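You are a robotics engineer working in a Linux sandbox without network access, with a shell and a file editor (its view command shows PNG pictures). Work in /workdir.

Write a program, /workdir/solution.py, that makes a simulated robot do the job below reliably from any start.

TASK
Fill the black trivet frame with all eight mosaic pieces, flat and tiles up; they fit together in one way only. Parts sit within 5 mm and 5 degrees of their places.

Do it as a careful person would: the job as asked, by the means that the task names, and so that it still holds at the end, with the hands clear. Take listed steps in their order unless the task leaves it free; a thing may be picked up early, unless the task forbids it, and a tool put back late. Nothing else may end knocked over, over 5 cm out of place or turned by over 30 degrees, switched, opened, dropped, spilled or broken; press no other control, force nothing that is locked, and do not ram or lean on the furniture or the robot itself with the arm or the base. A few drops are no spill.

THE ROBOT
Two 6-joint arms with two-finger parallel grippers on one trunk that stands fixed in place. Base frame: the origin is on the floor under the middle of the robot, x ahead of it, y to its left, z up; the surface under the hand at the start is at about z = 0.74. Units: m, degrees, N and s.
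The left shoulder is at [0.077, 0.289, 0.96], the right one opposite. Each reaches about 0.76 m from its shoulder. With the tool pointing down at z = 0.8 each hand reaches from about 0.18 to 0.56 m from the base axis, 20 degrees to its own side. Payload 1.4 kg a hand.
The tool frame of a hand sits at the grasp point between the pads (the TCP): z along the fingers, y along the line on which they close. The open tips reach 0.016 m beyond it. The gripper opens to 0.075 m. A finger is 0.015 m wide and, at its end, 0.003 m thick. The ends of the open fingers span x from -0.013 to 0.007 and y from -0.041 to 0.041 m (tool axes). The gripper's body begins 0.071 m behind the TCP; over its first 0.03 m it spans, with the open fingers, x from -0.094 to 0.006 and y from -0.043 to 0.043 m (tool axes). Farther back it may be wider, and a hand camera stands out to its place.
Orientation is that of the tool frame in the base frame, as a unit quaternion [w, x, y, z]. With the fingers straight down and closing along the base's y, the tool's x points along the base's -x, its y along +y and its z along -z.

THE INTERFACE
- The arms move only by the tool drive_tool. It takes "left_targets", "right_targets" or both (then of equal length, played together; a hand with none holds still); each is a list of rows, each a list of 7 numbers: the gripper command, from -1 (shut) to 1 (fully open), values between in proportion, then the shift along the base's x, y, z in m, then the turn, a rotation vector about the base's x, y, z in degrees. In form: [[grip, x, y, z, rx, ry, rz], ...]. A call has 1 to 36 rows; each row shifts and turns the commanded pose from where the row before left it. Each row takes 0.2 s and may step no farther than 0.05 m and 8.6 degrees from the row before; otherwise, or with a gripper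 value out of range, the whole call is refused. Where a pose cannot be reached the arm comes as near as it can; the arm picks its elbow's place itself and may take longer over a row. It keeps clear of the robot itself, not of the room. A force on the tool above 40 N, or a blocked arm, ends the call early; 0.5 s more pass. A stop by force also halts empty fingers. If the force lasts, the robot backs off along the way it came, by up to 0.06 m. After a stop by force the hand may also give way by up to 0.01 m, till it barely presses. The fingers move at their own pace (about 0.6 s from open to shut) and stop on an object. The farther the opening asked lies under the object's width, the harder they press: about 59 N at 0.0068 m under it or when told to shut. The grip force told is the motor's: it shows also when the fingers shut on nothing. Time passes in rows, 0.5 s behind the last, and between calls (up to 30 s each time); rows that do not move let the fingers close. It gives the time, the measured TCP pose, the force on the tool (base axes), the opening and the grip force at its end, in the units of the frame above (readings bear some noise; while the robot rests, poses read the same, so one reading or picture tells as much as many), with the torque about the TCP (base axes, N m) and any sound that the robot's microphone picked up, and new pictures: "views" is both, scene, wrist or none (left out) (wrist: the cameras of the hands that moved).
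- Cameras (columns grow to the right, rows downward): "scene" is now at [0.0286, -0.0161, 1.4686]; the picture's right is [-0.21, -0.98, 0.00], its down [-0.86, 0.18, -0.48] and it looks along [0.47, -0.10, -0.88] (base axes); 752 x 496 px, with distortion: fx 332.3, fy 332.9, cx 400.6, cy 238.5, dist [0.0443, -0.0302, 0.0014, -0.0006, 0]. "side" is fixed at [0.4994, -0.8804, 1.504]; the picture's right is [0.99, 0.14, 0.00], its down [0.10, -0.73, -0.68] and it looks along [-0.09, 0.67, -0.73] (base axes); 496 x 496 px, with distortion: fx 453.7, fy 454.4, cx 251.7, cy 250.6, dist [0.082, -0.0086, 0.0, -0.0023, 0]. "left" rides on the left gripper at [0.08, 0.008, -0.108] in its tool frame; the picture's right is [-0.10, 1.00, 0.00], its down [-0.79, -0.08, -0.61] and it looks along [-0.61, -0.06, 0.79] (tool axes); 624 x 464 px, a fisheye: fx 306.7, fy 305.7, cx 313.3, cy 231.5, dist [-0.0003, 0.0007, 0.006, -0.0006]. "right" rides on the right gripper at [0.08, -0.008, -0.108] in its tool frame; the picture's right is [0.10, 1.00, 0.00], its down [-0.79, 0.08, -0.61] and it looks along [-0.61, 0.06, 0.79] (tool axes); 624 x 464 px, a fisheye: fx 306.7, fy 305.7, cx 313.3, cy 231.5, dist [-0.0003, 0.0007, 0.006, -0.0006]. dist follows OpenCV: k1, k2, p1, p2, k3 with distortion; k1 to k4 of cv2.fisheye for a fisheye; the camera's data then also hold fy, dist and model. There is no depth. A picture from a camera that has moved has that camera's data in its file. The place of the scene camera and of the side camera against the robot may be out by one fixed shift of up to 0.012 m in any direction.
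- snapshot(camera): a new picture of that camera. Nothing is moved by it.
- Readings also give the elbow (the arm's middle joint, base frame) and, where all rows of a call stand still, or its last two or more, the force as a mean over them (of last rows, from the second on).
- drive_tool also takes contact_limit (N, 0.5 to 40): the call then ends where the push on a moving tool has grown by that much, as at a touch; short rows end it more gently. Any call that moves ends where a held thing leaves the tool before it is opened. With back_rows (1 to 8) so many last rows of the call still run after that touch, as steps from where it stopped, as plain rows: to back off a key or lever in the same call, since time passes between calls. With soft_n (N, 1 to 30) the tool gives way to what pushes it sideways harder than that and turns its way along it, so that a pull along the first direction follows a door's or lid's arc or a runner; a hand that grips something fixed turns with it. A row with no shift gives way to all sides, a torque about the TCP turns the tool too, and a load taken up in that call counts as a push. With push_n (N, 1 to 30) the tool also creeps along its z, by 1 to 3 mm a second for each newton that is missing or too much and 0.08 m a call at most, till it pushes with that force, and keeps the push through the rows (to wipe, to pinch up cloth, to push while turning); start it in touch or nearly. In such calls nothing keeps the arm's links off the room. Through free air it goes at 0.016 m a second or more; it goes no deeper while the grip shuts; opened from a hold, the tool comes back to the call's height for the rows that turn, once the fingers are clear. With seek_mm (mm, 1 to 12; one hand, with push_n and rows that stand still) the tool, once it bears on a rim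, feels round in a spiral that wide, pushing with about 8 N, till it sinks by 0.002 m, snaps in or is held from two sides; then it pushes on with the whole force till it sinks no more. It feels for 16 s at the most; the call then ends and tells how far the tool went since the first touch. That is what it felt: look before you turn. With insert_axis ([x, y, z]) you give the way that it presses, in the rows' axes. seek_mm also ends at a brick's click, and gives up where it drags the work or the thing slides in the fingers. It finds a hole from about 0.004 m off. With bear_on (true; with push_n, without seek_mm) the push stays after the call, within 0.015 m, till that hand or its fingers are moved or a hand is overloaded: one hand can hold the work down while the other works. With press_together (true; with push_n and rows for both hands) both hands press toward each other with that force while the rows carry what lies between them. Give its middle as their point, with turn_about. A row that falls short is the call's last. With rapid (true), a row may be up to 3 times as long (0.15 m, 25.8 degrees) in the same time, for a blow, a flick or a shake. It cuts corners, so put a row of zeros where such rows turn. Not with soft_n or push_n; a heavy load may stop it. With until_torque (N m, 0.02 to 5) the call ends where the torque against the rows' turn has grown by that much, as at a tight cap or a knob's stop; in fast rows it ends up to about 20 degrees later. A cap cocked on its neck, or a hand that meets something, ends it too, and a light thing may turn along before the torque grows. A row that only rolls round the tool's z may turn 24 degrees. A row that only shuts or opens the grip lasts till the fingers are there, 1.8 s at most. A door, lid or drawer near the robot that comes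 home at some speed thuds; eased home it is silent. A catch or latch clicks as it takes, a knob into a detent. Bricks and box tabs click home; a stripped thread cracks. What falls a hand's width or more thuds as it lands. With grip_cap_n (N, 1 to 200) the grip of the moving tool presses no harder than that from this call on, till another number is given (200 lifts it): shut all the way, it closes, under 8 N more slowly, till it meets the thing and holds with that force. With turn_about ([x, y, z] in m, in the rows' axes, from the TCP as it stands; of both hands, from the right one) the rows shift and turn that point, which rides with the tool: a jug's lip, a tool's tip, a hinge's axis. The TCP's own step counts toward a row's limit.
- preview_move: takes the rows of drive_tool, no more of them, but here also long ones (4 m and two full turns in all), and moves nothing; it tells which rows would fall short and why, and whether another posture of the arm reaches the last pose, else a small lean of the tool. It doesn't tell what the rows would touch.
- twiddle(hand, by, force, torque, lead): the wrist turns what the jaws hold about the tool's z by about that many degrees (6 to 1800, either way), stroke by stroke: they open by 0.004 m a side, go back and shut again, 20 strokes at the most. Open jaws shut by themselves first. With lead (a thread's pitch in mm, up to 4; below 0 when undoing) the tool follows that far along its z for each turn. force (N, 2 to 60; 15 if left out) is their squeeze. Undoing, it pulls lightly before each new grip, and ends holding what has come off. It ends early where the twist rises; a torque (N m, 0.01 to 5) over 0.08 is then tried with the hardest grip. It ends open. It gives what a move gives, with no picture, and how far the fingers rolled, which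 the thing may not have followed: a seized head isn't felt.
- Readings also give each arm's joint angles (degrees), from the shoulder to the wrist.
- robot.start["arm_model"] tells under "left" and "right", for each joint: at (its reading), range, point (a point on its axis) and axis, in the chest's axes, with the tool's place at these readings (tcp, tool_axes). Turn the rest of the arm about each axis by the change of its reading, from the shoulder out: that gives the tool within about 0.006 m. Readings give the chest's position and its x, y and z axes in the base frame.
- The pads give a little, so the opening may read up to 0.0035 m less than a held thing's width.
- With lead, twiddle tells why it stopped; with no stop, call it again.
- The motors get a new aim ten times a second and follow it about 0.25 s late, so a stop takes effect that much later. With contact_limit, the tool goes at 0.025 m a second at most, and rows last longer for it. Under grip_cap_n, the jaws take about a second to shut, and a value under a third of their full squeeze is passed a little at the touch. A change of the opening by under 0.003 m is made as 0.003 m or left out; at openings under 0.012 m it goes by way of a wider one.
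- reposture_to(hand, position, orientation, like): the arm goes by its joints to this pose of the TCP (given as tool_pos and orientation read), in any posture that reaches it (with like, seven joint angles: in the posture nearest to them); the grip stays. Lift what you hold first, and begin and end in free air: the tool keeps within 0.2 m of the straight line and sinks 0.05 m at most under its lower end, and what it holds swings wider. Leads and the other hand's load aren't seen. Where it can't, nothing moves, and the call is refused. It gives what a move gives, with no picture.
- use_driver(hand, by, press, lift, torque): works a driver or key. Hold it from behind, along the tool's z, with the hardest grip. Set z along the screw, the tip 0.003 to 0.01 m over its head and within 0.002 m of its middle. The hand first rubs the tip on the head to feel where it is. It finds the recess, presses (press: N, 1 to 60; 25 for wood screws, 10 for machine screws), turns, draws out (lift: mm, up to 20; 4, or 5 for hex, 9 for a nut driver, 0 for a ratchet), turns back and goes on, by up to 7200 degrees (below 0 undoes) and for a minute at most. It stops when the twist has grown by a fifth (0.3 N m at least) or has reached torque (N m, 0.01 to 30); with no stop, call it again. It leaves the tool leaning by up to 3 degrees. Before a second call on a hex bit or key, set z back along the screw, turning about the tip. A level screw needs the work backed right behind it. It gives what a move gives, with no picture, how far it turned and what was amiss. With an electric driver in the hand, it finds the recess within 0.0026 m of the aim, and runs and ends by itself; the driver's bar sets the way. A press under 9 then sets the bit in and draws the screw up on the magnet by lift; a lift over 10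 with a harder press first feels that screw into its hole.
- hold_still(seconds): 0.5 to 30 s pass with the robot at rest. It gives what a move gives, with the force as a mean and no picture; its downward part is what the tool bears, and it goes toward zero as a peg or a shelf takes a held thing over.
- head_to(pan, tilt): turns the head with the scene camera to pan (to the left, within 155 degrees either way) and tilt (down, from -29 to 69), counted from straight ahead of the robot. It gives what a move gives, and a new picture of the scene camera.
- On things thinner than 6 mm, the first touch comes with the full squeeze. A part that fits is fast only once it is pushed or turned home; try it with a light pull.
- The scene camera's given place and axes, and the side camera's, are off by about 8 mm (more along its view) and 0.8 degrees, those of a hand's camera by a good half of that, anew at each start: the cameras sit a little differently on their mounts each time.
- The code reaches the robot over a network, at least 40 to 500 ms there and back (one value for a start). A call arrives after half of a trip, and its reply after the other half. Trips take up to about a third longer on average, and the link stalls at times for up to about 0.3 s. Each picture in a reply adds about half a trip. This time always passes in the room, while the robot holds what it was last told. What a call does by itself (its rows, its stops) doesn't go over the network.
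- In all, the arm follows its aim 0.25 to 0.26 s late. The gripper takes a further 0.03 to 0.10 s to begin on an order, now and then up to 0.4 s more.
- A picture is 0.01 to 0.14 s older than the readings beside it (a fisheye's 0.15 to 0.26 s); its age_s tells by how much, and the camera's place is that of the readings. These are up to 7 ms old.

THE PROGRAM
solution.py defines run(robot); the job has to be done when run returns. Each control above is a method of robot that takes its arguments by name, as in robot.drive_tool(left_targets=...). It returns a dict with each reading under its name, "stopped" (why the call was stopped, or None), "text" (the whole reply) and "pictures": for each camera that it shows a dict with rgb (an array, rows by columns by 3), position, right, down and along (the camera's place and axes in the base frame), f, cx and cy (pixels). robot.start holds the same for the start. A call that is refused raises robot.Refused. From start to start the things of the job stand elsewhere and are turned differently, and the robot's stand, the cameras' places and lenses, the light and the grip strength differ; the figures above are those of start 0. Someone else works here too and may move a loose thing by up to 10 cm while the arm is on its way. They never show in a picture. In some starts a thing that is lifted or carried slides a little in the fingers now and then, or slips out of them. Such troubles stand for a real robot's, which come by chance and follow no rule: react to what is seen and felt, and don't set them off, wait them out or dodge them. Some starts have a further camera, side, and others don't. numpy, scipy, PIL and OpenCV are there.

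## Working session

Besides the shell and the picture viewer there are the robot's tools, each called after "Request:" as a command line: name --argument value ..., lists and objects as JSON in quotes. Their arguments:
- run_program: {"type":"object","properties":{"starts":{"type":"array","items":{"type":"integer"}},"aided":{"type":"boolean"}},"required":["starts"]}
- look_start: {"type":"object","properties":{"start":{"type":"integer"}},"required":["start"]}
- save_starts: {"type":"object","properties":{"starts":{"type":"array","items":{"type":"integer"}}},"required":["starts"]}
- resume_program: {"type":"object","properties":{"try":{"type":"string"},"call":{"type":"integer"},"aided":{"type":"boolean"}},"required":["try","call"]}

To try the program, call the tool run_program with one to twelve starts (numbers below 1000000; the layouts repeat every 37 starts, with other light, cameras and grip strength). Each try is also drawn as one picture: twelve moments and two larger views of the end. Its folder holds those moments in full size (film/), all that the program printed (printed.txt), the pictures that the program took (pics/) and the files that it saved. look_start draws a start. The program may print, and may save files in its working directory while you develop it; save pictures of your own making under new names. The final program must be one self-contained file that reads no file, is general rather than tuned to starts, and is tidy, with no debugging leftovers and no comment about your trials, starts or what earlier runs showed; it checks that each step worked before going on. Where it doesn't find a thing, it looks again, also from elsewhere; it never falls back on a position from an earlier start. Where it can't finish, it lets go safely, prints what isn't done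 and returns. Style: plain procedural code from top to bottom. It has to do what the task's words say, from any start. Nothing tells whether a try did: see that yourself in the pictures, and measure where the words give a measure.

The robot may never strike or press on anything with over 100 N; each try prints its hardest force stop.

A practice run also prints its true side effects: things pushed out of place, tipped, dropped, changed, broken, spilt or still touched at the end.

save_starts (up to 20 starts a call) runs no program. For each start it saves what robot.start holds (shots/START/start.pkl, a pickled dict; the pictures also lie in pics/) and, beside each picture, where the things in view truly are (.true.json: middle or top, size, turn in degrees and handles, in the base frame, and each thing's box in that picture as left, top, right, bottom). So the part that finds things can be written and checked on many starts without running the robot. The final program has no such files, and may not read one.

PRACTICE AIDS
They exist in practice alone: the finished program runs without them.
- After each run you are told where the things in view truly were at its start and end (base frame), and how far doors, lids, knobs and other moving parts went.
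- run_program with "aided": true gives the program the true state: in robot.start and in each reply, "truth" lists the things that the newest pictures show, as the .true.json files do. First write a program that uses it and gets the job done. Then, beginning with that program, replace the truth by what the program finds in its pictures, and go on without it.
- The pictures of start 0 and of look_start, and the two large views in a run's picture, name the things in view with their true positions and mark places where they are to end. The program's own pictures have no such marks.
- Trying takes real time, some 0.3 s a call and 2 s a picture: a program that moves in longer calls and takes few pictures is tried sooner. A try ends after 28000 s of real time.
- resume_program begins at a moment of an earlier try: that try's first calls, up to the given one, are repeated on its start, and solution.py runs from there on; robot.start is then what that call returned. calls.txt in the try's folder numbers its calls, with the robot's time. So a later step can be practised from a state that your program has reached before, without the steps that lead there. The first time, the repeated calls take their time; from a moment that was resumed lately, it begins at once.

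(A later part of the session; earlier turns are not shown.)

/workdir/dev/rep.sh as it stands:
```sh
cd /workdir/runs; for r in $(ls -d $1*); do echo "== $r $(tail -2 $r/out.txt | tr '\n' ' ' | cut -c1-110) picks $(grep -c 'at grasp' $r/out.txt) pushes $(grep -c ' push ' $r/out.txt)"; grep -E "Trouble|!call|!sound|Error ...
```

Request:
run_program --starts '[19,20,21,22,23,24,25,26,27,29,30,31]' --aided true

```text
start 19: the program ran to its end; ended at 614 s after 304 calls; force stops 0; side effects: none; picture: runs/027_start19/film.png
truly, at the start (base frame, m): trivet frame middle [0.5, -0.094, 0.747], turned 10.0 degrees; mosaic piece middle [0.534, -0.258, 0.748], turned -48.0 degrees; mosaic piece middle [0.627, 0.203, 0.748], turned 113.0 degrees; mosaic piece middle [0.541, -0.5, 0.748], turned -68.0 degrees; mosaic piece middle [0.448, 0.078, 0.748], turned 92.0 degrees; mosaic piece middle [0.644, -0.292, 0.748], turned -164.0 degrees; mosaic piece middle [0.499, 0.247, 0.748], turned -126.0 degrees; mosaic piece middle [0.49, -0.356, 0.748], turned 9.0 degrees; mosaic piece middle [0.567, 0.089, 0.748], turned 49.0 degrees
truly, at the end (base frame, m): trivet frame middle [0.5, -0.094, 0.747], turned 10.0 degrees; mosaic piece middle [0.479, -0.124, 0.756], turned -170.0 degrees; mosaic piece middle [0.549, -0.07, 0.756], turned -170.0 degrees; mosaic piece middle [0.546, -0.137, 0.756], turned -170.0 degrees; mosaic piece middle [0.48, -0.057, 0.756], turned -170.0 degrees; mosaic piece middle [0.442, -0.065, 0.756], turned -170.0 degrees; mosaic piece middle [0.532, -0.048, 0.756], turned -170.0 degrees; mosaic piece middle [0.515, -0.102, 0.756], turned -170.0 degrees; mosaic piece middle [0.468, -0.139, 0.756], turned -170.0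 degrees

start 20: the program ran to its end; ended at 508 s after 293 calls; force stops 0; side effects: none; picture: runs/027_start20/film.png
truly, at the start (base frame, m): trivet frame middle [0.373, -0.221, 0.747], turned -91.0 degrees; mosaic piece middle [0.266, -0.388, 0.748], turned -154.0 degrees; mosaic piece middle [0.476, -0.073, 0.748], turned -167.0 degrees; mosaic piece middle [0.405, -0.509, 0.748], turned 121.0 degrees; mosaic piece middle [0.284, -0.046, 0.748], turned -154.0 degrees; mosaic piece middle [0.488, -0.401, 0.748], turned -169.0 degrees; mosaic piece middle [0.491, 0.144, 0.748], turned 11.0 degrees; mosaic piece middle [0.406, -0.652, 0.748], turned -42.0 degrees; mosaic piece middle [0.327, 0.14, 0.748], turned 92.0 degrees
truly, at the end (base frame, m): trivet frame middle [0.373, -0.221, 0.747], turned -91.0 degrees; mosaic piece middle [0.347, -0.247, 0.756], turned 179.0 degrees; mosaic piece middle [0.425, -0.21, 0.756], turned 179.0 degrees; mosaic piece middle [0.409, -0.273, 0.756], turned 179.0 degrees; mosaic piece middle [0.361, -0.183, 0.756], turned 178.0 degrees; mosaic piece middle [0.322, -0.181, 0.756], turned 179.0 degrees; mosaic piece middle [0.413, -0.184, 0.756], turned 178.0 degrees; mosaic piece middle [0.385, -0.235, 0.756], turned 179.0 degrees; mosaic piece middle [0.333, -0.258, 0.756], turned 179.0 degrees
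truly, parts that move: gift carton back top flap turns from 90 (shut) to 0 (open) degrees: 0 at the start, 0 to 0 on the way, 0 at the end; gift carton left top flap turns from 90 (shut) to 0 (open) degrees: 0 at the start, 0 to 0 on the way, 0 at the end; gift carton front top flap turns from 90 (shut) to 0 (open) degrees: 0 at the start, 0 to 0 on the way, 0 at the end

start 21: the program ran to its end; ended at 601 s after 296 calls; force stops 0; side effects: none; picture: runs/027_start21/film.png
truly, at the start (base frame, m): trivet frame middle [0.501, -0.159, 0.747], turned 179.0 degrees; mosaic piece middle [0.368, -0.287, 0.748], turned 170.0 degrees; mosaic piece middle [0.476, 0.001, 0.748], turned 148.0 degrees; mosaic piece middle [0.369, -0.509, 0.748], turned -31.0 degrees; mosaic piece middle [0.376, 0.014, 0.748], turned -93.0 degrees; mosaic piece middle [0.61, -0.331, 0.748], turned 146.0 degrees; mosaic piece middle [0.464, 0.184, 0.748], turned -26.0 degrees; mosaic piece middle [0.548, -0.468, 0.748], turned 112.0 degrees; mosaic piece middle [0.591, 0.045, 0.748], turned 177.0 degrees
truly, at the end (base frame, m): trivet frame middle [0.501, -0.159, 0.747], turned 179.0 degrees; mosaic piece middle [0.475, -0.183, 0.756], turned 178.0 degrees; mosaic piece middle [0.554, -0.146, 0.756], turned 180.0 degrees; mosaic piece middle [0.539, -0.21, 0.756], turned 180.0 degrees; mosaic piece middle [0.491, -0.119, 0.756], turned 179.0 degrees; mosaic piece middle [0.451, -0.118, 0.756], turned 179.0 degrees; mosaic piece middle [0.542, -0.12, 0.756], turned 179.0 degrees; mosaic piece middle [0.514, -0.171, 0.756], turned 178.0 degrees; mosaic piece middle [0.461, -0.196, 0.756], turned 179.0 degrees
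truly, parts that move: gift carton left top flap turns from 90 (shut) to 0 (open) degrees: 0 at the start, 0 to 0 on the way, 0 at the end; gift carton front top flap turns from 90 (shut) to 0 (open) degrees: 0 at the start, 0 to 0 on the way, 0 at the end

start 22: the program ran to its end; ended at 579 s after 277 calls; force stops 0; side effects: none; picture: runs/027_start22/film.png
truly, at the start (base frame, m): trivet frame middle [0.405, -0.178, 0.747], turned -81.0 degrees; mosaic piece middle [0.557, -0.179, 0.748], turned 158.0 degrees; mosaic piece middle [0.329, 0.172, 0.748], turned -169.0 degrees; mosaic piece middle [0.337, -0.389, 0.748], turned -36.0 degrees; mosaic piece middle [0.44, 0.013, 0.748], turned -82.0 degrees; mosaic piece middle [0.581, -0.417, 0.748], turned -57.0 degrees; mosaic piece middle [0.505, 0.304, 0.748], turned 76.0 degrees; mosaic piece middle [0.565, -0.52, 0.748], turned -101.0 degrees; mosaic piece middle [0.566, 0.068, 0.748], turned 89.0 degrees
truly, at the end (base frame, m): trivet frame middle [0.405, -0.178, 0.747], turned -81.0 degrees; mosaic piece middle [0.382, -0.206, 0.756], turned -171.0 degrees; mosaic piece middle [0.455, -0.156, 0.756], turned -171.0 degrees; mosaic piece middle [0.451, -0.222, 0.756], turned -171.0 degrees; mosaic piece middle [0.387, -0.141, 0.756], turned -172.0 degrees; mosaic piece middle [0.347, -0.146, 0.756], turned -172.0 degrees; mosaic piece middle [0.438, -0.134, 0.756], turned -171.0 degrees; mosaic piece middle [0.418, -0.188, 0.756], turned -172.0 degrees; mosaic piece middle [0.372, -0.221, 0.756], turned -171.0 degrees
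truly, parts that move: gift carton front top flap turns from 90 (shut) to 0 (open) degrees: 0 at the start, 0 to 0 on the way, 0 at the end; gift carton left top flap turns from 90 (shut) to 0 (open) degrees: 0 at the start, 0 to 0 on the way, 0 at the end; gift carton back top flap turns from 90 (shut) to 0 (open) degrees: 0 at the start, 0 to 0 on the way, 0 at the end; gift carton right top flap turns from 90 (shut) to 0 (open) degrees: -0 at the start, -0 to -0 on the way, -0 at the end

start 23: the program ran to its end; ended at 449 s after 251 calls; force stops 0; side effects: none; picture: runs/027_start23/film.png
truly, at the start (base frame, m): trivet frame middle [0.449, -0.062, 0.747], turned 86.0 degrees; mosaic piece middle [0.47, -0.476, 0.748], turned 14.0 degrees; mosaic piece middle [0.31, 0.257, 0.748], turned 156.0 degrees; mosaic piece middle [0.295, -0.456, 0.748], turned 166.0 degrees; mosaic piece middle [0.273, -0.148, 0.748], turned 26.0 degrees; mosaic piece middle [0.501, -0.232, 0.748], turned 171.0 degrees; mosaic piece middle [0.294, 0.028, 0.748], turned -103.0 degrees; mosaic piece middle [0.363, -0.285, 0.748], turned -55.0 degrees; mosaic piece middle [0.446, 0.123, 0.748], turned -101.0 degrees; leaflet middle [0.671, -0.04, 0.873], turned 90.0 degrees
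truly, at the end (base frame, m): trivet frame middle [0.449, -0.062, 0.747], turned 86.0 degrees; mosaic piece middle [0.423, -0.084, 0.756], turned 176.0 degrees; mosaic piece middle [0.502, -0.051, 0.756], turned 177.0 degrees; mosaic piece middle [0.485, -0.115, 0.756], turned 177.0 degrees; mosaic piece middle [0.44, -0.022, 0.756], turned 176.0 degrees; mosaic piece middle [0.401, -0.018, 0.756], turned 176.0 degrees; mosaic piece middle [0.491, -0.025, 0.756], turned 177.0 degrees; mosaic piece middle [0.462, -0.074, 0.756], turned 176.0 degrees; mosaic piece middle [0.408, -0.096, 0.756], turned 176.0 degrees
truly, parts that move: gift carton left top flap turns from 90 (shut) to 0 (open) degrees: 0 at the start, 0 to 0 on the way, 0 at the end; gift carton front top flap turns from 90 (shut) to 0 (open) degrees: 0 at the start, 0 to 0 on the way, 0 at the end

start 24: the program ran to its end; ended at 480 s after 279 calls; force stops 0; side effects: none; picture: runs/027_start24/film.png
truly, at the start (base frame, m): trivet frame middle [0.586, -0.244, 0.747], turned 139.0 degrees; mosaic piece middle [0.377, -0.533, 0.748], turned -37.0 degrees; mosaic piece middle [0.573, 0.143, 0.748], turned -6.0 degrees; mosaic piece middle [0.48, -0.566, 0.748], turned -45.0 degrees; mosaic piece middle [0.429, -0.02, 0.748], turned 5.0 degrees; mosaic piece middle [0.476, -0.425, 0.748], turned 96.0 degrees; mosaic piece middle [0.439, 0.089, 0.748], turned -12.0 degrees; mosaic piece middle [0.598, -0.512, 0.748], turned 117.0 degrees; mosaic piece middle [0.606, -0.01, 0.748], turned 36.0 degrees
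truly, at the end (base frame, m): trivet frame middle [0.586, -0.244, 0.747], turned 139.0 degrees; mosaic piece middle [0.584, -0.209, 0.756], turned 48.0 degrees; mosaic piece middle [0.561, -0.293, 0.756], turned 49.0 degrees; mosaic piece middle [0.522, -0.239, 0.756], turned 49.0 degrees; mosaic piece middle [0.623, -0.261, 0.756], turned 48.0 degrees; mosaic piece middle [0.649, -0.232, 0.756], turned 48.0 degrees; mosaic piece middle [0.588, -0.299, 0.756], turned 49.0 degrees; mosaic piece middle [0.568, -0.246, 0.756], turned 48.0 degrees; mosaic piece middle [0.583, -0.19, 0.756], turned 49.0 degrees
truly, parts that move: gift carton back top flap turns from 90 (shut) to 0 (open) degrees: 0 at the start, 0 to 0 on the way, 0 at the end; gift carton front top flap turns from 90 (shut) to 0 (open) degrees: 0 at the start, 0 to 0 on the way, 0 at the end

start 25: the program ran to its end; ended at 503 s after 282 calls; force stops 0; side effects: none; picture: runs/027_start25/film.png
truly, at the start (base frame, m): trivet frame middle [0.414, -0.213, 0.747], turned -89.0 degrees; mosaic piece middle [0.579, -0.566, 0.748], turned 3.0 degrees; mosaic piece middle [0.532, 0.117, 0.748], turned -28.0 degrees; mosaic piece middle [0.362, -0.502, 0.748], turned 165.0 degrees; mosaic piece middle [0.379, 0.075, 0.748], turned -22.0 degrees; mosaic piece middle [0.562, -0.346, 0.748], turned -162.0 degrees; mosaic piece middle [0.498, 0.241, 0.748], turned 77.0 degrees; mosaic piece middle [0.412, -0.389, 0.748], turned 175.0 degrees; mosaic piece middle [0.503, -0.038, 0.748], turned 87.0 degrees
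truly, at the end (base frame, m): trivet frame middle [0.414, -0.213, 0.747], turned -89.0 degrees; mosaic piece middle [0.388, -0.24, 0.756], turned -179.0 degrees; mosaic piece middle [0.466, -0.2, 0.756], turned -179.0 degrees; mosaic piece middle [0.451, -0.264, 0.756], turned -179.0 degrees; mosaic piece middle [0.401, -0.175, 0.756], turned -179.0 degrees; mosaic piece middle [0.362, -0.175, 0.756], turned 179.0 degrees; mosaic piece middle [0.453, -0.175, 0.756], turned -179.0 degrees; mosaic piece middle [0.426, -0.226, 0.756], turned -179.0 degrees; mosaic piece middle [0.374, -0.252, 0.756], turned -179.0 degrees

start 26: the program ran to its end; ended at 494 s after 268 calls; force stops 0; side effects: none; picture: runs/027_start26/film.png
truly, at the start (base frame, m): trivet frame middle [0.479, -0.178, 0.747], turned 3.0 degrees; mosaic piece middle [0.308, -0.086, 0.748], turned 119.0 degrees; mosaic piece middle [0.415, 0.282, 0.748], turned 74.0 degrees; mosaic piece middle [0.326, -0.296, 0.748], turned 60.0 degrees; mosaic piece middle [0.461, 0.146, 0.748], turned 115.0 degrees; mosaic piece middle [0.439, -0.533, 0.748], turned -75.0 degrees; mosaic piece middle [0.314, 0.224, 0.748], turned 94.0 degrees; mosaic piece middle [0.376, -0.418, 0.748], turned 146.0 degrees; mosaic piece middle [0.338, 0.098, 0.748], turned 2.0 degrees
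truly, at the end (base frame, m): trivet frame middle [0.479, -0.178, 0.747], turned 3.0 degrees; mosaic piece middle [0.455, -0.204, 0.756], turned -177.0 degrees; mosaic piece middle [0.53, -0.161, 0.756], turned -177.0 degrees; mosaic piece middle [0.52, -0.226, 0.756], turned -177.0 degrees; mosaic piece middle [0.464, -0.139, 0.756], turned -177.0 degrees; mosaic piece middle [0.426, -0.14, 0.756], turned -177.0 degrees; mosaic piece middle [0.515, -0.137, 0.756], turned -177.0 degrees; mosaic piece middle [0.493, -0.19, 0.756], turned -177.0 degrees; mosaic piece middle [0.442, -0.217, 0.756], turned -177.0 degrees

start 27: the program ran to its end; ended at 507 s after 265 calls; force stops 0; side effects: none; picture: runs/027_start27/film.png
truly, at the start (base frame, m): trivet frame middle [0.471, -0.064, 0.747], turned -97.0 degrees; mosaic piece middle [0.326, -0.227, 0.748], turned -28.0 degrees; mosaic piece middle [0.328, 0.302, 0.748], turned -128.0 degrees; mosaic piece middle [0.414, -0.376, 0.748], turned 132.0 degrees; mosaic piece middle [0.423, 0.155, 0.748], turned 126.0 degrees; mosaic piece middle [0.429, -0.227, 0.748], turned -77.0 degrees; mosaic piece middle [0.556, 0.228, 0.748], turned -54.0 degrees; mosaic piece middle [0.558, -0.458, 0.748], turned 28.0 degrees; mosaic piece middle [0.301, 0.055, 0.748], turned 86.0 degrees
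truly, at the end (base frame, m): trivet frame middle [0.471, -0.064, 0.747], turned -97.0 degrees; mosaic piece middle [0.443, -0.086, 0.756], turned 173.0 degrees; mosaic piece middle [0.524, -0.057, 0.756], turned 173.0 degrees; mosaic piece middle [0.503, -0.119, 0.756], turned 173.0 degrees; mosaic piece middle [0.464, -0.023, 0.756], turned 173.0 degrees; mosaic piece middle [0.425, -0.018, 0.756], turned 173.0 degrees; mosaic piece middle [0.514, -0.03, 0.756], turned 173.0 degrees; mosaic piece middle [0.483, -0.077, 0.756], turned 173.0 degrees; mosaic piece middle [0.428, -0.097, 0.756], turned 173.0 degrees
truly, parts that move: gift carton back top flap turns from 90 (shut) to 0 (open) degrees: 0 at the start, 0 to 0 on the way, 0 at the end; gift carton front top flap turns from 90 (shut) to 0 (open) degrees: 0 at the start, 0 to 0 on the way, 0 at the end; gift carton left top flap turns from 90 (shut) to 0 (open) degrees: 0 at the start, 0 to 0 on the way, 0 at the end

start 29: the program ran to its end; ended at 564 s after 299 calls; force stops 0; side effects: none; picture: runs/027_start29/film.png
truly, at the start (base frame, m): trivet frame middle [0.48, -0.151, 0.747], turned -88.0 degrees; mosaic piece middle [0.306, -0.029, 0.748], turned 149.0 degrees; mosaic piece middle [0.338, 0.101, 0.748], turned -89.0 degrees; mosaic piece middle [0.425, -0.541, 0.748], turned -70.0 degrees; mosaic piece middle [0.503, 0.208, 0.748], turned 98.0 degrees; mosaic piece middle [0.321, -0.204, 0.748], turned -13.0 degrees; mosaic piece middle [0.35, 0.255, 0.748], turned -175.0 degrees; mosaic piece middle [0.465, -0.363, 0.748], turned -18.0 degrees; mosaic piece middle [0.446, 0.05, 0.748], turned 135.0 degrees
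truly, at the end (base frame, m): trivet frame middle [0.48, -0.151, 0.747], turned -88.0 degrees; mosaic piece middle [0.456, -0.178, 0.756], turned -178.0 degrees; mosaic piece middle [0.532, -0.137, 0.756], turned -178.0 degrees; mosaic piece middle [0.521, -0.201, 0.756], turned -178.0 degrees; mosaic piece middle [0.467, -0.113, 0.756], turned -178.0 degrees; mosaic piece middle [0.428, -0.114, 0.756], turned -179.0 degrees; mosaic piece middle [0.518, -0.112, 0.756], turned -178.0 degrees; mosaic piece middle [0.494, -0.163, 0.756], turned -178.0 degrees; mosaic piece middle [0.443, -0.191, 0.756], turned -178.0 degrees
truly, parts that move: gift carton right top flap turns from 90 (shut) to 0 (open) degrees: -0 at the start, -0 to -0 on the way, -0 at the end; gift carton back top flap turns from 90 (shut) to 0 (open) degrees: 0 at the start, 0 to 0 on the way, 0 at the end

start 30: the program ran to its end; ended at 501 s after 255 calls; force stops 0; side effects: none; picture: runs/027_start30/film.png
truly, at the start (base frame, m): trivet frame middle [0.519, -0.057, 0.747], turned -2.0 degrees; mosaic piece middle [0.357, -0.071, 0.748], turned -36.0 degrees; mosaic piece middle [0.668, 0.192, 0.748], turned -160.0 degrees; mosaic piece middle [0.391, -0.223, 0.748], turned -119.0 degrees; mosaic piece middle [0.523, 0.153, 0.748], turned -96.0 degrees; mosaic piece middle [0.374, -0.451, 0.748], turned -66.0 degrees; mosaic piece middle [0.41, 0.274, 0.748], turned -4.0 degrees; mosaic piece middle [0.561, -0.299, 0.748], turned -97.0 degrees; mosaic piece middle [0.407, 0.111, 0.748], turned 141.0 degrees
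truly, at the end (base frame, m): trivet frame middle [0.519, -0.057, 0.747], turned -2.0 degrees; mosaic piece middle [0.493, -0.082, 0.756], turned 179.0 degrees; mosaic piece middle [0.572, -0.045, 0.756], turned 178.0 degrees; mosaic piece middle [0.556, -0.11, 0.756], turned 179.0 degrees; mosaic piece middle [0.508, -0.018, 0.756], turned 179.0 degrees; mosaic piece middle [0.468, -0.017, 0.756], turned 178.0 degrees; mosaic piece middle [0.56, -0.02, 0.756], turned 179.0 degrees; mosaic piece middle [0.531, -0.069, 0.756], turned 179.0 degrees; mosaic piece middle [0.478, -0.094, 0.756], turned 178.0 degrees

start 31: the program ran to its end; ended at 563 s after 299 calls; force stops 0; side effects: none; picture: runs/027_start31/film.png
truly, at the start (base frame, m): trivet frame middle [0.509, -0.117, 0.747], turned 46.0 degrees; mosaic piece middle [0.358, -0.311, 0.748], turned 86.0 degrees; mosaic piece middle [0.468, 0.269, 0.748], turned -62.0 degrees; mosaic piece middle [0.434, -0.538, 0.748], turned -45.0 degrees; mosaic piece middle [0.365, 0.106, 0.748], turned -148.0 degrees; mosaic piece middle [0.573, -0.32, 0.748], turned -76.0 degrees; mosaic piece middle [0.62, 0.215, 0.748], turned 121.0 degrees; mosaic piece middle [0.577, -0.429, 0.748], turned 2.0 degrees; mosaic piece middle [0.499, 0.096, 0.748], turned -121.0 degrees
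truly, at the end (base frame, m): trivet frame middle [0.509, -0.117, 0.747], turned 46.0 degrees; mosaic piece middle [0.508, -0.081, 0.756], turned 45.0 degrees; mosaic piece middle [0.481, -0.164, 0.756], turned 46.0 degrees; mosaic piece middle [0.445, -0.108, 0.756], turned 45.0 degrees; mosaic piece middle [0.544, -0.136, 0.756], turned 45.0 degrees; mosaic piece middle [0.572, -0.109, 0.756], turned 44.0 degrees; mosaic piece middle [0.508, -0.173, 0.756], turned 46.0 degrees; mosaic piece middle [0.491, -0.118, 0.756], turned 45.0 degrees; mosaic piece middle [0.509, -0.063, 0.756], turned 45.0 degrees
```

```bash
cd /workdir; bash dev/rep.sh 027
```

```text
== 027_start19 Done: all eight pieces lie in the frame. calls 304  picks 11 pushes 0
== 027_start20 Done: all eight pieces lie in the frame. calls 293  picks 11 pushes 0
Trouble: green slipped out of the fingers
[117] askew orange 0.66 heights [10.2  2.2 21.2 13.2 24.2]
Trouble: orange is no longer where it was
[120] askew orange 0.47 heights [ 1.8  2.9 -1.4 -0.3 -3.5]
== 027_start21 Done: all eight pieces lie in the frame. calls 296  picks 12 pushes 0
Trouble: red slipped out of the fingers
Trouble: red slipped out of the fingers
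== 027_start22 Done: all eight pieces lie in the frame. calls 277  picks 11 pushes 0
== 027_start23 Done: all eight pieces lie in the frame. calls 251  picks 9 pushes 0
== 027_start24 Done: all eight pieces lie in the frame. calls 279  picks 9 pushes 0
Trouble: white is no longer where it was
== 027_start25 Done: all eight pieces lie in the frame. calls 282  picks 11 pushes 0
[31] askew white 0.94 heights [2.6 1.5 1.7 2. ]
Trouble: white is no longer where it was
== 027_start26 Done: all eight pieces lie in the frame. calls 268  picks 11 pushes 0
== 027_start27 Done: all eight pieces lie in the frame. calls 265  picks 11 pushes 0
Trouble: red is no longer where it was
Trouble: blue slipped out of the fingers
== 027_start29 Done: all eight pieces lie in the frame. calls 299  picks 12 pushes 0
Trouble: teal is no longer where it was
== 027_start30 Done: all eight pieces lie in the frame. calls 255  picks 10 pushes 0
== 027_start31 Done: all eight pieces lie in the frame. calls 299  picks 12 pushes 0
Trouble: orange slipped out of the fingers
```

Request:
run_program --starts '[0,4,32,34,35,48,65,69,70,73]' --aided true

```text
start 0: the program ran to its end; ended at 447 s after 243 calls; force stops 0; side effects: none; picture: runs/028_start0/film.png
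truly, at the start (base frame, m): trivet frame middle [0.391, -0.188, 0.747], turned 169.0 degrees; mosaic piece middle [0.431, -0.568, 0.748], turned 58.0 degrees; mosaic piece middle [0.456, 0.129, 0.748], turned 4.0 degrees; mosaic piece middle [0.449, -0.356, 0.748], turned 7.0 degrees; mosaic piece middle [0.551, -0.19, 0.748], turned -172.0 degrees; mosaic piece middle [0.56, -0.389, 0.748], turned 147.0 degrees; mosaic piece middle [0.321, 0.059, 0.748], turned 177.0 degrees; mosaic piece middle [0.599, -0.555, 0.748], turned 101.0 degrees; mosaic piece middle [0.355, 0.244, 0.748], turned -103.0 degrees
truly, at the end (base frame, m): trivet frame middle [0.391, -0.188, 0.747], turned 169.0 degrees; mosaic piece middle [0.361, -0.208, 0.756], turned 169.0 degrees; mosaic piece middle [0.446, -0.185, 0.756], turned 170.0 degrees; mosaic piece middle [0.418, -0.246, 0.756], turned 170.0 degrees; mosaic piece middle [0.388, -0.148, 0.756], turned 169.0 degrees; mosaic piece middle [0.348, -0.14, 0.756], turned 168.0 degrees; mosaic piece middle [0.438, -0.158, 0.756], turned 170.0 degrees; mosaic piece middle [0.401, -0.203, 0.756], turned 170.0 degrees; mosaic piece middle [0.345, -0.218, 0.756], turned 170.0 degrees
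truly, parts that move: gift carton back top flap turns from 90 (shut) to 0 (open) degrees: 0 at the start, 0 to 0 on the way, 0 at the end; gift carton front top flap turns from 90 (shut) to 0 (open) degrees: 0 at the start, 0 to 0 on the way, 0 at the end; gift carton left top flap turns from 90 (shut) to 0 (open) degrees: 0 at the start, 0 to 0 on the way, 0 at the end

start 4: the program ran to its end; ended at 505 s after 270 calls; force stops 0; side effects: none; picture: runs/028_start4/film.png
truly, at the start (base frame, m): trivet frame middle [0.328, -0.137, 0.747], turned -177.0 degrees; mosaic piece middle [0.467, -0.291, 0.748], turned -112.0 degrees; mosaic piece middle [0.425, 0.273, 0.748], turned 91.0 degrees; mosaic piece middle [0.344, -0.536, 0.748], turned 53.0 degrees; mosaic piece middle [0.388, 0.086, 0.748], turned -148.0 degrees; mosaic piece middle [0.313, -0.326, 0.748], turned -122.0 degrees; mosaic piece middle [0.251, 0.18, 0.748], turned 114.0 degrees; mosaic piece middle [0.47, -0.468, 0.748], turned 8.0 degrees; mosaic piece middle [0.493, -0.12, 0.748], turned -150.0 degrees
truly, at the end (base frame, m): trivet frame middle [0.328, -0.137, 0.747], turned -177.0 degrees; mosaic piece middle [0.301, -0.113, 0.756], turned 93.0 degrees; mosaic piece middle [0.344, -0.188, 0.756], turned 93.0 degrees; mosaic piece middle [0.279, -0.178, 0.756], turned 93.0 degrees; mosaic piece middle [0.366, -0.122, 0.756], turned 93.0 degrees; mosaic piece middle [0.365, -0.084, 0.756], turned 93.0 degrees; mosaic piece middle [0.368, -0.174, 0.756], turned 93.0 degrees; mosaic piece middle [0.316, -0.151, 0.756], turned 93.0 degrees; mosaic piece middle [0.288, -0.1, 0.756], turned 93.0 degrees
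truly, parts that move: gift carton back top flap turns from 90 (shut) to 0 (open) degrees: 0 at the start, 0 to 0 on the way, 0 at the end

start 32: the program ran to its end; ended at 646 s after 341 calls; force stops 0; side effects: none; picture: runs/028_start32/film.png
truly, at the start (base frame, m): trivet frame middle [0.58, -0.132, 0.747], turned 1.0 degrees; mosaic piece middle [0.44, -0.294, 0.748], turned -116.0 degrees; mosaic piece middle [0.561, 0.281, 0.748], turned 122.0 degrees; mosaic piece middle [0.448, -0.498, 0.748], turned -56.0 degrees; mosaic piece middle [0.504, 0.034, 0.748], turned -162.0 degrees; mosaic piece middle [0.744, -0.437, 0.748], turned 168.0 degrees; mosaic piece middle [0.432, 0.176, 0.748], turned 21.0 degrees; mosaic piece middle [0.64, -0.292, 0.748], turned 68.0 degrees; mosaic piece middle [0.414, -0.146, 0.748], turned -49.0 degrees
truly, at the end (base frame, m): trivet frame middle [0.58, -0.132, 0.747], turned 1.0 degrees; mosaic piece middle [0.554, -0.157, 0.756], turned -180.0 degrees; mosaic piece middle [0.631, -0.118, 0.756], turned -179.0 degrees; mosaic piece middle [0.617, -0.182, 0.756], turned -179.0 degrees; mosaic piece middle [0.566, -0.094, 0.756], turned -180.0 degrees; mosaic piece middle [0.527, -0.093, 0.756], turned 180.0 degrees; mosaic piece middle [0.618, -0.093, 0.756], turned -179.0 degrees; mosaic piece middle [0.592, -0.144, 0.756], turned -180.0 degrees; mosaic piece middle [0.54, -0.17, 0.756], turned -180.0 degrees
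truly, parts that move: gift carton front top flap turns from 90 (shut) to 0 (open) degrees: 0 at the start, 0 to 0 on the way, 0 at the end; gift carton back top flap turns from 90 (shut) to 0 (open) degrees: 0 at the start, 0 to 0 on the way, 0 at the end; gift carton left top flap turns from 90 (shut) to 0 (open) degrees: 0 at the start, 0 to 0 on the way, 0 at the end; gift carton left wall turns from 90 (shut) to 0 (open) degrees: 2 at the start, 2 to 2 on the way, 2 at the end

start 34: the program ran to its end; ended at 505 s after 248 calls; force stops 0; side effects: none; picture: runs/028_start34/film.png
truly, at the start (base frame, m): trivet frame middle [0.424, -0.097, 0.747], turned -37.0 degrees; mosaic piece middle [0.513, -0.31, 0.748], turned 84.0 degrees; mosaic piece middle [0.623, 0.298, 0.748], turned -177.0 degrees; mosaic piece middle [0.579, -0.506, 0.748], turned 161.0 degrees; mosaic piece middle [0.407, 0.102, 0.748], turned 17.0 degrees; mosaic piece middle [0.608, -0.024, 0.748], turned -35.0 degrees; mosaic piece middle [0.468, 0.289, 0.748], turned 100.0 degrees; mosaic piece middle [0.421, -0.297, 0.748], turned 102.0 degrees; mosaic piece middle [0.545, 0.104, 0.748], turned 159.0 degrees
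truly, at the end (base frame, m): trivet frame middle [0.424, -0.097, 0.747], turned -37.0 degrees; mosaic piece middle [0.428, -0.133, 0.756], turned -128.0 degrees; mosaic piece middle [0.444, -0.046, 0.756], turned -127.0 degrees; mosaic piece middle [0.488, -0.097, 0.756], turned -128.0 degrees; mosaic piece middle [0.385, -0.082, 0.756], turned -127.0 degrees; mosaic piece middle [0.361, -0.114, 0.756], turned -128.0 degrees; mosaic piece middle [0.416, -0.041, 0.756], turned -127.0 degrees; mosaic piece middle [0.44, -0.094, 0.756], turned -127.0 degrees; mosaic piece middle [0.43, -0.151, 0.756], turned -127.0 degrees
truly, parts that move: gift carton back top flap turns from 90 (shut) to 0 (open) degrees: 0 at the start, 0 to 0 on the way, 0 at the end; gift carton right top flap turns from 90 (shut) to 0 (open) degrees: -0 at the start, -0 to -0 on the way, -0 at the end; gift carton front top flap turns from 90 (shut) to 0 (open) degrees: 0 at the start, 0 to 0 on the way, 0 at the end; gift carton left top flap turns from 90 (shut) to 0 (open) degrees: 0 at the start, 0 to 0 on the way, 0 at the end

start 35: the program ran to its end; ended at 533 s after 298 calls; force stops 0; side effects: none; picture: runs/028_start35/film.png
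truly, at the start (base frame, m): trivet frame middle [0.522, -0.138, 0.747], turned 8.0 degrees; mosaic piece middle [0.371, -0.327, 0.748], turned 98.0 degrees; mosaic piece middle [0.457, 0.225, 0.748], turned -119.0 degrees; mosaic piece middle [0.47, -0.411, 0.748], turned 170.0 degrees; mosaic piece middle [0.351, -0.227, 0.748], turned 14.0 degrees; mosaic piece middle [0.593, -0.306, 0.748], turned -5.0 degrees; mosaic piece middle [0.496, 0.032, 0.748], turned -71.0 degrees; mosaic piece middle [0.662, -0.441, 0.748], turned 93.0 degrees; mosaic piece middle [0.387, 0.099, 0.748], turned -100.0 degrees
truly, at the end (base frame, m): trivet frame middle [0.522, -0.138, 0.747], turned 8.0 degrees; mosaic piece middle [0.499, -0.167, 0.756], turned -171.0 degrees; mosaic piece middle [0.571, -0.117, 0.756], turned -171.0 degrees; mosaic piece middle [0.566, -0.183, 0.756], turned -172.0 degrees; mosaic piece middle [0.504, -0.102, 0.756], turned -172.0 degrees; mosaic piece middle [0.464, -0.107, 0.756], turned -172.0 degrees; mosaic piece middle [0.555, -0.094, 0.756], turned -171.0 degrees; mosaic piece middle [0.535, -0.149, 0.756], turned -172.0 degrees; mosaic piece middle [0.488, -0.181, 0.756], turned -172.0 degrees
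truly, parts that move: gift carton left top flap turns from 90 (shut) to 0 (open) degrees: 0 at the start, 0 to 0 on the way, 0 at the end

start 48: the program ran to its end; ended at 668 s after 299 calls; force stops 0; side effects: none; picture: runs/028_start48/film.png
truly, at the start (base frame, m): trivet frame middle [0.51, -0.229, 0.747], turned -177.0 degrees; mosaic piece middle [0.457, -0.445, 0.748], turned 167.0 degrees; mosaic piece middle [0.626, 0.126, 0.748], turned 87.0 degrees; mosaic piece middle [0.369, -0.312, 0.748], turned 78.0 degrees; mosaic piece middle [0.521, 0.023, 0.748], turned -39.0 degrees; mosaic piece middle [0.576, -0.424, 0.748], turned -150.0 degrees; mosaic piece middle [0.464, 0.15, 0.748], turned 136.0 degrees; mosaic piece middle [0.519, -0.611, 0.748], turned -9.0 degrees; mosaic piece middle [0.335, -0.179, 0.748], turned -39.0 degrees
truly, at the end (base frame, m): trivet frame middle [0.51, -0.229, 0.747], turned -177.0 degrees; mosaic piece middle [0.484, -0.256, 0.756], turned -178.0 degrees; mosaic piece middle [0.562, -0.211, 0.756], turned -177.0 degrees; mosaic piece middle [0.551, -0.276, 0.756], turned -177.0 degrees; mosaic piece middle [0.496, -0.19, 0.756], turned -177.0 degrees; mosaic piece middle [0.457, -0.192, 0.756], turned -178.0 degrees; mosaic piece middle [0.547, -0.187, 0.756], turned -177.0 degrees; mosaic piece middle [0.523, -0.24, 0.756], turned -177.0 degrees; mosaic piece middle [0.472, -0.27, 0.756], turned -177.0 degrees
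truly, parts that move: gift carton left top flap turns from 90 (shut) to 0 (open) degrees: 0 at the start, 0 to 0 on the way, 0 at the end; gift carton front top flap turns from 90 (shut) to 0 (open) degrees: 0 at the start, 0 to 0 on the way, 0 at the end

start 65: the program ran to its end; ended at 882 s after 438 calls; force stops 0; side effects: none; picture: runs/028_start65/film.png
truly, at the start (base frame, m): trivet frame middle [0.417, -0.308, 0.747], turned -82.0 degrees; mosaic piece middle [0.57, -0.411, 0.748], turned -90.0 degrees; mosaic piece middle [0.686, 0.049, 0.748], turned -121.0 degrees; mosaic piece middle [0.475, -0.646, 0.748], turned 178.0 degrees; mosaic piece middle [0.381, -0.116, 0.748], turned 145.0 degrees; mosaic piece middle [0.572, -0.283, 0.748], turned -17.0 degrees; mosaic piece middle [0.464, 0.165, 0.748], turned 140.0 degrees; mosaic piece middle [0.752, -0.545, 0.748], turned -147.0 degrees; mosaic piece middle [0.519, -0.071, 0.748], turned -15.0 degrees
truly, at the end (base frame, m): trivet frame middle [0.417, -0.308, 0.747], turned -82.0 degrees; mosaic piece middle [0.57, -0.411, 0.748], turned -90.0 degrees; mosaic piece middle [0.366, -0.328, 0.756], turned 7.0 degrees; mosaic piece middle [0.475, -0.646, 0.748], turned 178.0 degrees; mosaic piece middle [0.435, -0.342, 0.756], turned 8.0 degrees; mosaic piece middle [0.572, -0.283, 0.748], turned -17.0 degrees; mosaic piece middle [0.382, -0.351, 0.756], turned 8.0 degrees; mosaic piece middle [0.759, -0.551, 0.748], turned -146.0 degrees; mosaic piece middle [0.519, -0.071, 0.748], turned -15.0 degrees
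truly, parts that move: gift carton back top flap turns from 90 (shut) to 0 (open) degrees: 0 at the start, 0 to 0 on the way, 0 at the end; gift carton right top flap turns from 90 (shut) to 0 (open) degrees: -0 at the start, -0 to -0 on the way, -0 at the end; gift carton left top flap turns from 90 (shut) to 0 (open) degrees: 0 at the start, 0 to 0 on the way, 0 at the end; gift carton front top flap turns from 90 (shut) to 0 (open) degrees: 0 at the start, 0 to 0 on the way, 0 at the end; gift carton left wall turns from 90 (shut) to 0 (open) degrees: 2 at the start, 2 to 2 on the way, 2 at the end

start 69: the program ran to its end; ended at 546 s after 296 calls; force stops 0; side effects: none; picture: runs/028_start69/film.png
truly, at the start (base frame, m): trivet frame middle [0.58, -0.132, 0.747], turned 1.0 degrees; mosaic piece middle [0.44, -0.294, 0.748], turned -116.0 degrees; mosaic piece middle [0.561, 0.281, 0.748], turned 122.0 degrees; mosaic piece middle [0.448, -0.498, 0.748], turned -56.0 degrees; mosaic piece middle [0.504, 0.034, 0.748], turned -162.0 degrees; mosaic piece middle [0.744, -0.437, 0.748], turned 168.0 degrees; mosaic piece middle [0.432, 0.176, 0.748], turned 21.0 degrees; mosaic piece middle [0.64, -0.292, 0.748], turned 68.0 degrees; mosaic piece middle [0.414, -0.146, 0.748], turned -49.0 degrees
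truly, at the end (base frame, m): trivet frame middle [0.58, -0.132, 0.747], turned 1.0 degrees; mosaic piece middle [0.554, -0.158, 0.756], turned 180.0 degrees; mosaic piece middle [0.632, -0.118, 0.756], turned -180.0 degrees; mosaic piece middle [0.618, -0.182, 0.756], turned -180.0 degrees; mosaic piece middle [0.568, -0.093, 0.756], turned -179.0 degrees; mosaic piece middle [0.528, -0.094, 0.756], turned -180.0 degrees; mosaic piece middle [0.619, -0.093, 0.756], turned -180.0 degrees; mosaic piece middle [0.593, -0.144, 0.756], turned -180.0 degrees; mosaic piece middle [0.541, -0.171, 0.756], turned -180.0 degrees
truly, parts that move: gift carton left wall turns from 90 (shut) to 0 (open) degrees: 2 at the start, 2 to 2 on the way, 2 at the end

start 70: the program ran to its end; ended at 1453 s after 641 calls; force stops 0; side effects: none; picture: runs/028_start70/film.png
truly, at the start (base frame, m): trivet frame middle [0.596, -0.083, 0.747], turned 173.0 degrees; mosaic piece middle [0.424, -0.184, 0.748], turned 167.0 degrees; mosaic piece middle [0.56, 0.231, 0.748], turned 131.0 degrees; mosaic piece middle [0.472, -0.442, 0.748], turned 108.0 degrees; mosaic piece middle [0.439, 0.081, 0.748], turned -170.0 degrees; mosaic piece middle [0.602, -0.416, 0.748], turned 40.0 degrees; mosaic piece middle [0.741, 0.225, 0.748], turned -48.0 degrees; mosaic piece middle [0.557, -0.266, 0.748], turned 85.0 degrees; mosaic piece middle [0.411, -0.085, 0.748], turned -63.0 degrees
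truly, at the end (base frame, m): trivet frame middle [0.596, -0.083, 0.747], turned 173.0 degrees; mosaic piece middle [0.424, -0.184, 0.748], turned 167.0 degrees; mosaic piece middle [0.602, -0.136, 0.756], turned 83.0 degrees; mosaic piece middle [0.472, -0.442, 0.748], turned 108.0 degrees; mosaic piece middle [0.439, 0.081, 0.748], turned -170.0 degrees; mosaic piece middle [0.602, -0.416, 0.748], turned 40.0 degrees; mosaic piece middle [0.791, 0.21, 0.748], turned -30.0 degrees; mosaic piece middle [0.557, -0.266, 0.748], turned 85.0 degrees; mosaic piece middle [0.411, -0.085, 0.748], turned -63.0 degrees
truly, parts that move: gift carton back top flap turns from 90 (shut) to 0 (open) degrees: 0 at the start, 0 to 0 on the way, 0 at the end; gift carton back wall turns from 90 (shut) to 0 (open) degrees: 178 at the start, 178 to 178 on the way, 178 at the end; gift carton right top flap turns from 90 (shut) to 0 (open) degrees: -0 at the start, -0 to -0 on the way, -0 at the end; gift carton right wall turns from 90 (shut) to 0 (open) degrees: 2 at the start, 2 to 2 on the way, 2 at the end; gift carton front top flap turns from 90 (shut) to 0 (open) degrees: 0 at the start, 0 to 0 on the way, 0 at the end; gift carton left top flap turns from 90 (shut) to 0 (open) degrees: 0 at the start, 0 to 0 on the way, 0 at the end

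start 73: the program ran to its end; ended at 653 s after 351 calls; force stops 0; side effects: none; picture: runs/028_start73/film.png
truly, at the start (base frame, m): trivet frame middle [0.542, -0.248, 0.747], turned 78.0 degrees; mosaic piece middle [0.456, -0.506, 0.748], turned -159.0 degrees; mosaic piece middle [0.595, 0.0, 0.748], turned 21.0 degrees; mosaic piece middle [0.437, -0.665, 0.748], turned -97.0 degrees; mosaic piece middle [0.373, -0.313, 0.748], turned 159.0 degrees; mosaic piece middle [0.557, -0.452, 0.748], turned -39.0 degrees; mosaic piece middle [0.556, 0.117, 0.748], turned 27.0 degrees; mosaic piece middle [0.668, -0.62, 0.748], turned -96.0 degrees; mosaic piece middle [0.434, 0.035, 0.748], turned 54.0 degrees
truly, at the end (base frame, m): trivet frame middle [0.542, -0.248, 0.747], turned 78.0 degrees; mosaic piece middle [0.512, -0.268, 0.756], turned 168.0 degrees; mosaic piece middle [0.596, -0.245, 0.756], turned 168.0 degrees; mosaic piece middle [0.569, -0.305, 0.756], turned 168.0 degrees; mosaic piece middle [0.538, -0.207, 0.756], turned 168.0 degrees; mosaic piece middle [0.499, -0.198, 0.756], turned 169.0 degrees; mosaic piece middle [0.588, -0.218, 0.756], turned 168.0 degrees; mosaic piece middle [0.552, -0.262, 0.756], turned 168.0 degrees; mosaic piece middle [0.496, -0.277, 0.756], turned 168.0 degrees
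truly, parts that move: gift carton right top flap turns from 90 (shut) to 0 (open) degrees: -0 at the start, -0 to -0 on the way, -0 at the end; gift carton back top flap turns from 90 (shut) to 0 (open) degrees: 0 at the start, 0 to 0 on the way, 0 at the end; gift carton front top flap turns from 90 (shut) to 0 (open) degrees: 0 at the start, 0 to 0 on the way, 0 at the end; gift carton left top flap turns from 90 (shut) to 0 (open) degrees: 0 at the start, 0 to 0 on the way, 0 at the end
```

```bash
cd /workdir && bash dev/rep.sh 028 14; echo; grep -nE "push|Trouble|saved" runs/028_start65/out.txt | sed -n 8,70p | cut -c1-200
```

```text
== 028_start0 Done: all eight pieces lie in the frame. calls 243  picks 10 pushes 0
== 028_start32 Done: all eight pieces lie in the frame. calls 341  picks 13 pushes 1
Trouble: green slipped out of the fingers
== 028_start34 Done: all eight pieces lie in the frame. calls 248  picks 10 pushes 0
Trouble: white slipped out of the fingers
== 028_start35 Done: all eight pieces lie in the frame. calls 298  picks 11 pushes 0
Trouble: white is no longer where it was
== 028_start4 Done: all eight pieces lie in the frame. calls 270  picks 10 pushes 0
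== 028_start48 Done: all eight pieces lie in the frame. calls 299  picks 11 pushes 0
== 028_start65 Not done: these pieces are not in their seats: orange, grey, yellow, red, blue calls 438  picks 5 pushes 18
Trouble: white is no longer where it was
Trouble: lost sight of frame
Trouble: the fingertips cannot get at orange
Trouble: the fingertips cannot get at orange
Trouble: the fingertips cannot get at orange
Trouble: the fingertips cannot get at orange
Trouble: the fingertips cannot get at orange
Trouble: the fingertips cannot get at orange
Trouble: the fingertips cannot get at orange
Trouble: the fingertips cannot get at orange
== 028_start69 Done: all eight pieces lie in the frame. calls 296  picks 12 pushes 1
== 028_start70 Not done: these pieces are not in their seats: green, teal, orange, grey, yellow, red, blue calls 641  picks 2 pushes 37
[62] askew green 0.58 heights [ 1.6  5.7  3.   0.4 -0.9]
Trouble: lost sight of green
[73] askew green 0.62 heights [1.4 4.6 3.4 2.3 3.2]
Trouble: lost sight of green
[84] askew green 0.53 heights [ 8.1  4.5  3.1  1.6 -5. ]
Trouble: lost sight of green
[95] askew green 0.23 heights [ 5.9 20.  11.5  3.   0. ]
Trouble: lost sight of green
Trouble: the fingertips do not get beside green
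== 028_start73 Done: all eight pieces lie in the frame. calls 351  picks 13 pushes 1

106:Trouble: lost sight of frame
107:--- saved at call 111 clock 213.7 placed 1
117:--- saved at call 115 clock 219.7 placed 1
121:--- saved at call 117 clock 230.8 placed 2
157:--- saved at call 149 clock 274.9 placed 3
161:[159]   push orange at [-1.2 -0.2  0.7 -0.3  0.1  0. ] by [1.7 1.1 0. ] tool z [ 66.1 -25.2 -70.7]
162:[160]   pushed [ 2.4  0.5  1.8 -0.3 -0.2  0.2]
164:--- saved at call 162 clock 301.3 placed 3
168:[172]   push orange at [-1.2 -0.6 -1.   0.3  0.8 -0.5] by [1.7 1.1 0. ] tool z [ 66.1 -25.1 -70.7]
169:[173]   pushed [ 1.  -0.7 -1.4  0.2  0.4 -0.4]
171:--- saved at call 175 clock 330.7 placed 3
175:[186]   push orange at [ 0.  -0.9 -1.2  0.3  0.1 -0.3] by [1.7 1.1 0. ] tool z [ 66.  -25.3 -70.7]
176:[187]   pushed [ 1.7 -0.1 -0.7  0.1 -0.1 -0.3]
178:--- saved at call 189 clock 361.0 placed 3
182:[202]   push orange at [-0.7 -0.5 -1.9  0.2  0.1 -0.4] by [1.7 1.1 0. ] tool z [ 66.  -25.3 -70.7]
183:[203]   pushed [ 2.7  0.4 -0.6  0.1 -0.4 -0.1]
185:--- saved at call 205 clock 393.3 placed 3
189:[217]   push orange at [-0.1 -0.5 -0.9 -0.   0.2 -0.1] by [1.7 1.1 0. ] tool z [ 66.1 -25.1 -70.7]
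190:[218]   pushed [ 2.9  0.   0.1 -0.1 -0.1 -0. ]
192:--- saved at call 220 clock 424.5 placed 3
196:[233]   push orange at [-0.8 -0.  -4.   0.1  0.2 -0.2] by [1.7 1.1 0. ] tool z [ 66.1 -25.1 -70.7]
197:[234]   pushed [ 2.4 -0.4  0.1 -0.3 -0.5 -0.1]
199:--- saved at call 236 clock 456.6 placed 3
203:[249]   push orange at [-0.8 -0.3 -1.4  0.1  0.2 -0.2] by [1.7 1.1 0. ] tool z [ 66.1 -25.  -70.7]
204:[250]   pushed [ 1.3  1.2 -1.4  0.1 -0.1 -0.1]
206:--- saved at call 252 clock 488.1 placed 3
210:[265]   push orange at [-0.5 -0.8 -2.  -0.   0.2 -0.2] by [1.7 1.1 0. ] tool z [ 66.1 -25.1 -70.7]
211:[266]   pushed [ 0.7  1.  -1.4 -0.   0.1 -0. ]
213:--- saved at call 268 clock 519.6 placed 3
217:[281]   push orange at [ 1.2 -0.3 -1.3 -0.2 -0.2 -0.3] by [1.7 1.1 0. ] tool z [ 66.1 -25.2 -70.7]
218:[282]   pushed [ 3.6  0.2 -0.3 -0.3 -0.5 -0.2]
220:--- saved at call 284 clock 551.2 placed 3
224:[296]   push orange at [ 1.  -0.4 -0.5  0.   0.  -0.2] by [1.7 1.1 0. ] tool z [ 66.1 -25.1 -70.7]
225:[297]   pushed [ 2.4  0.2 -0.8 -0.   0.  -0.1]
227:--- saved at call 299 clock 581.7 placed 3
231:[309]   push orange at [ 0.7 -1.6  0.9  0.1 -0.3 -0.2] by [1.7 1.1 0. ] tool z [ 66.1 -25.2 -70.7]
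232:[310]   pushed [ 3.7 -2.4  2.1 -0.2 -0.7 -0.1]
234:--- saved at call 312 clock 610.1 placed 3
238:[322]   push orange at [-0.6 -1.5  0.6 -0.3  0.1  0.2] by [1.7 1.1 0. ] tool z [ 66.1 -25.1 -70.7]
239:[323]   pushed [ 0.6 -1.6  0.4 -0.5 -0.1  0.2]
241:--- saved at call 325 clock 639.5 placed 3
245:[338]   push orange at [ 2.3 -0.7  2.7 -0.1 -0.5  0.1] by [1.7 1.1 0. ] tool z [ 66.1 -25.1 -70.7]
246:[339]   pushed [ 4.   0.4  4.7 -0.1 -0.5  0.1]
248:--- saved at call 341 clock 671.7 placed 3
252:[352]   push orange at [ 0.6 -1.2 -0.1 -0.2 -0.3  0.1] by [1.7 1.1 0. ] tool z [ 66.1 -25.2 -70.7]
253:[353]   pushed [ 3.8 -0.9  2.2 -0.2 -0.9  0.2]
255:--- saved at call 355 clock 701.7 placed 3
260:[371]   push orange at [-1.6  0.7 -3.3  0.   0.5  0.1] by [ 1.1 -1.7  0. ] tool z [ 61.8 -22.  -75.5]
261:[372]   pushed [ 1.8 -1.4  1.6 -0.  -0.3  0.2]
263:--- saved at call 374 clock 748.8 placed 3
267:[387]   push orange at [-1.5 -0.9 -4.5  0.5  0.9  0.3] by [ 1.1 -1.7  0. ] tool z [ 61.8 -22.1 -75.5]
268:[388]   pushed [ 0.4 -2.2 -4.   0.3  0.7  0.3]
270:--- saved at call 390 clock 780.6 placed 3
272:Trouble: the fingertips cannot get at orange
273:--- saved at call 393 clock 790.5 placed 3
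275:Trouble: the fingertips cannot get at orange
276:--- saved at call 395 clock 793.7 placed 3
280:[407]   push orange at [ 1.2  0.3 -0.1  0.  -0.2  0.2] by [ 1.1 -1.7  0. ] tool z [ 66.5 -23.9 -70.7]
281:[408]   pushed [ 3.6 -1.5  3.3  0.  -0.5  0.2]
283:--- saved at call 410 clock 819.0 placed 3
285:Trouble: the fingertips cannot get at orange
286:--- saved at call 413 clock 829.2 placed 3
288:Trouble: the fingertips cannot get at orange
```

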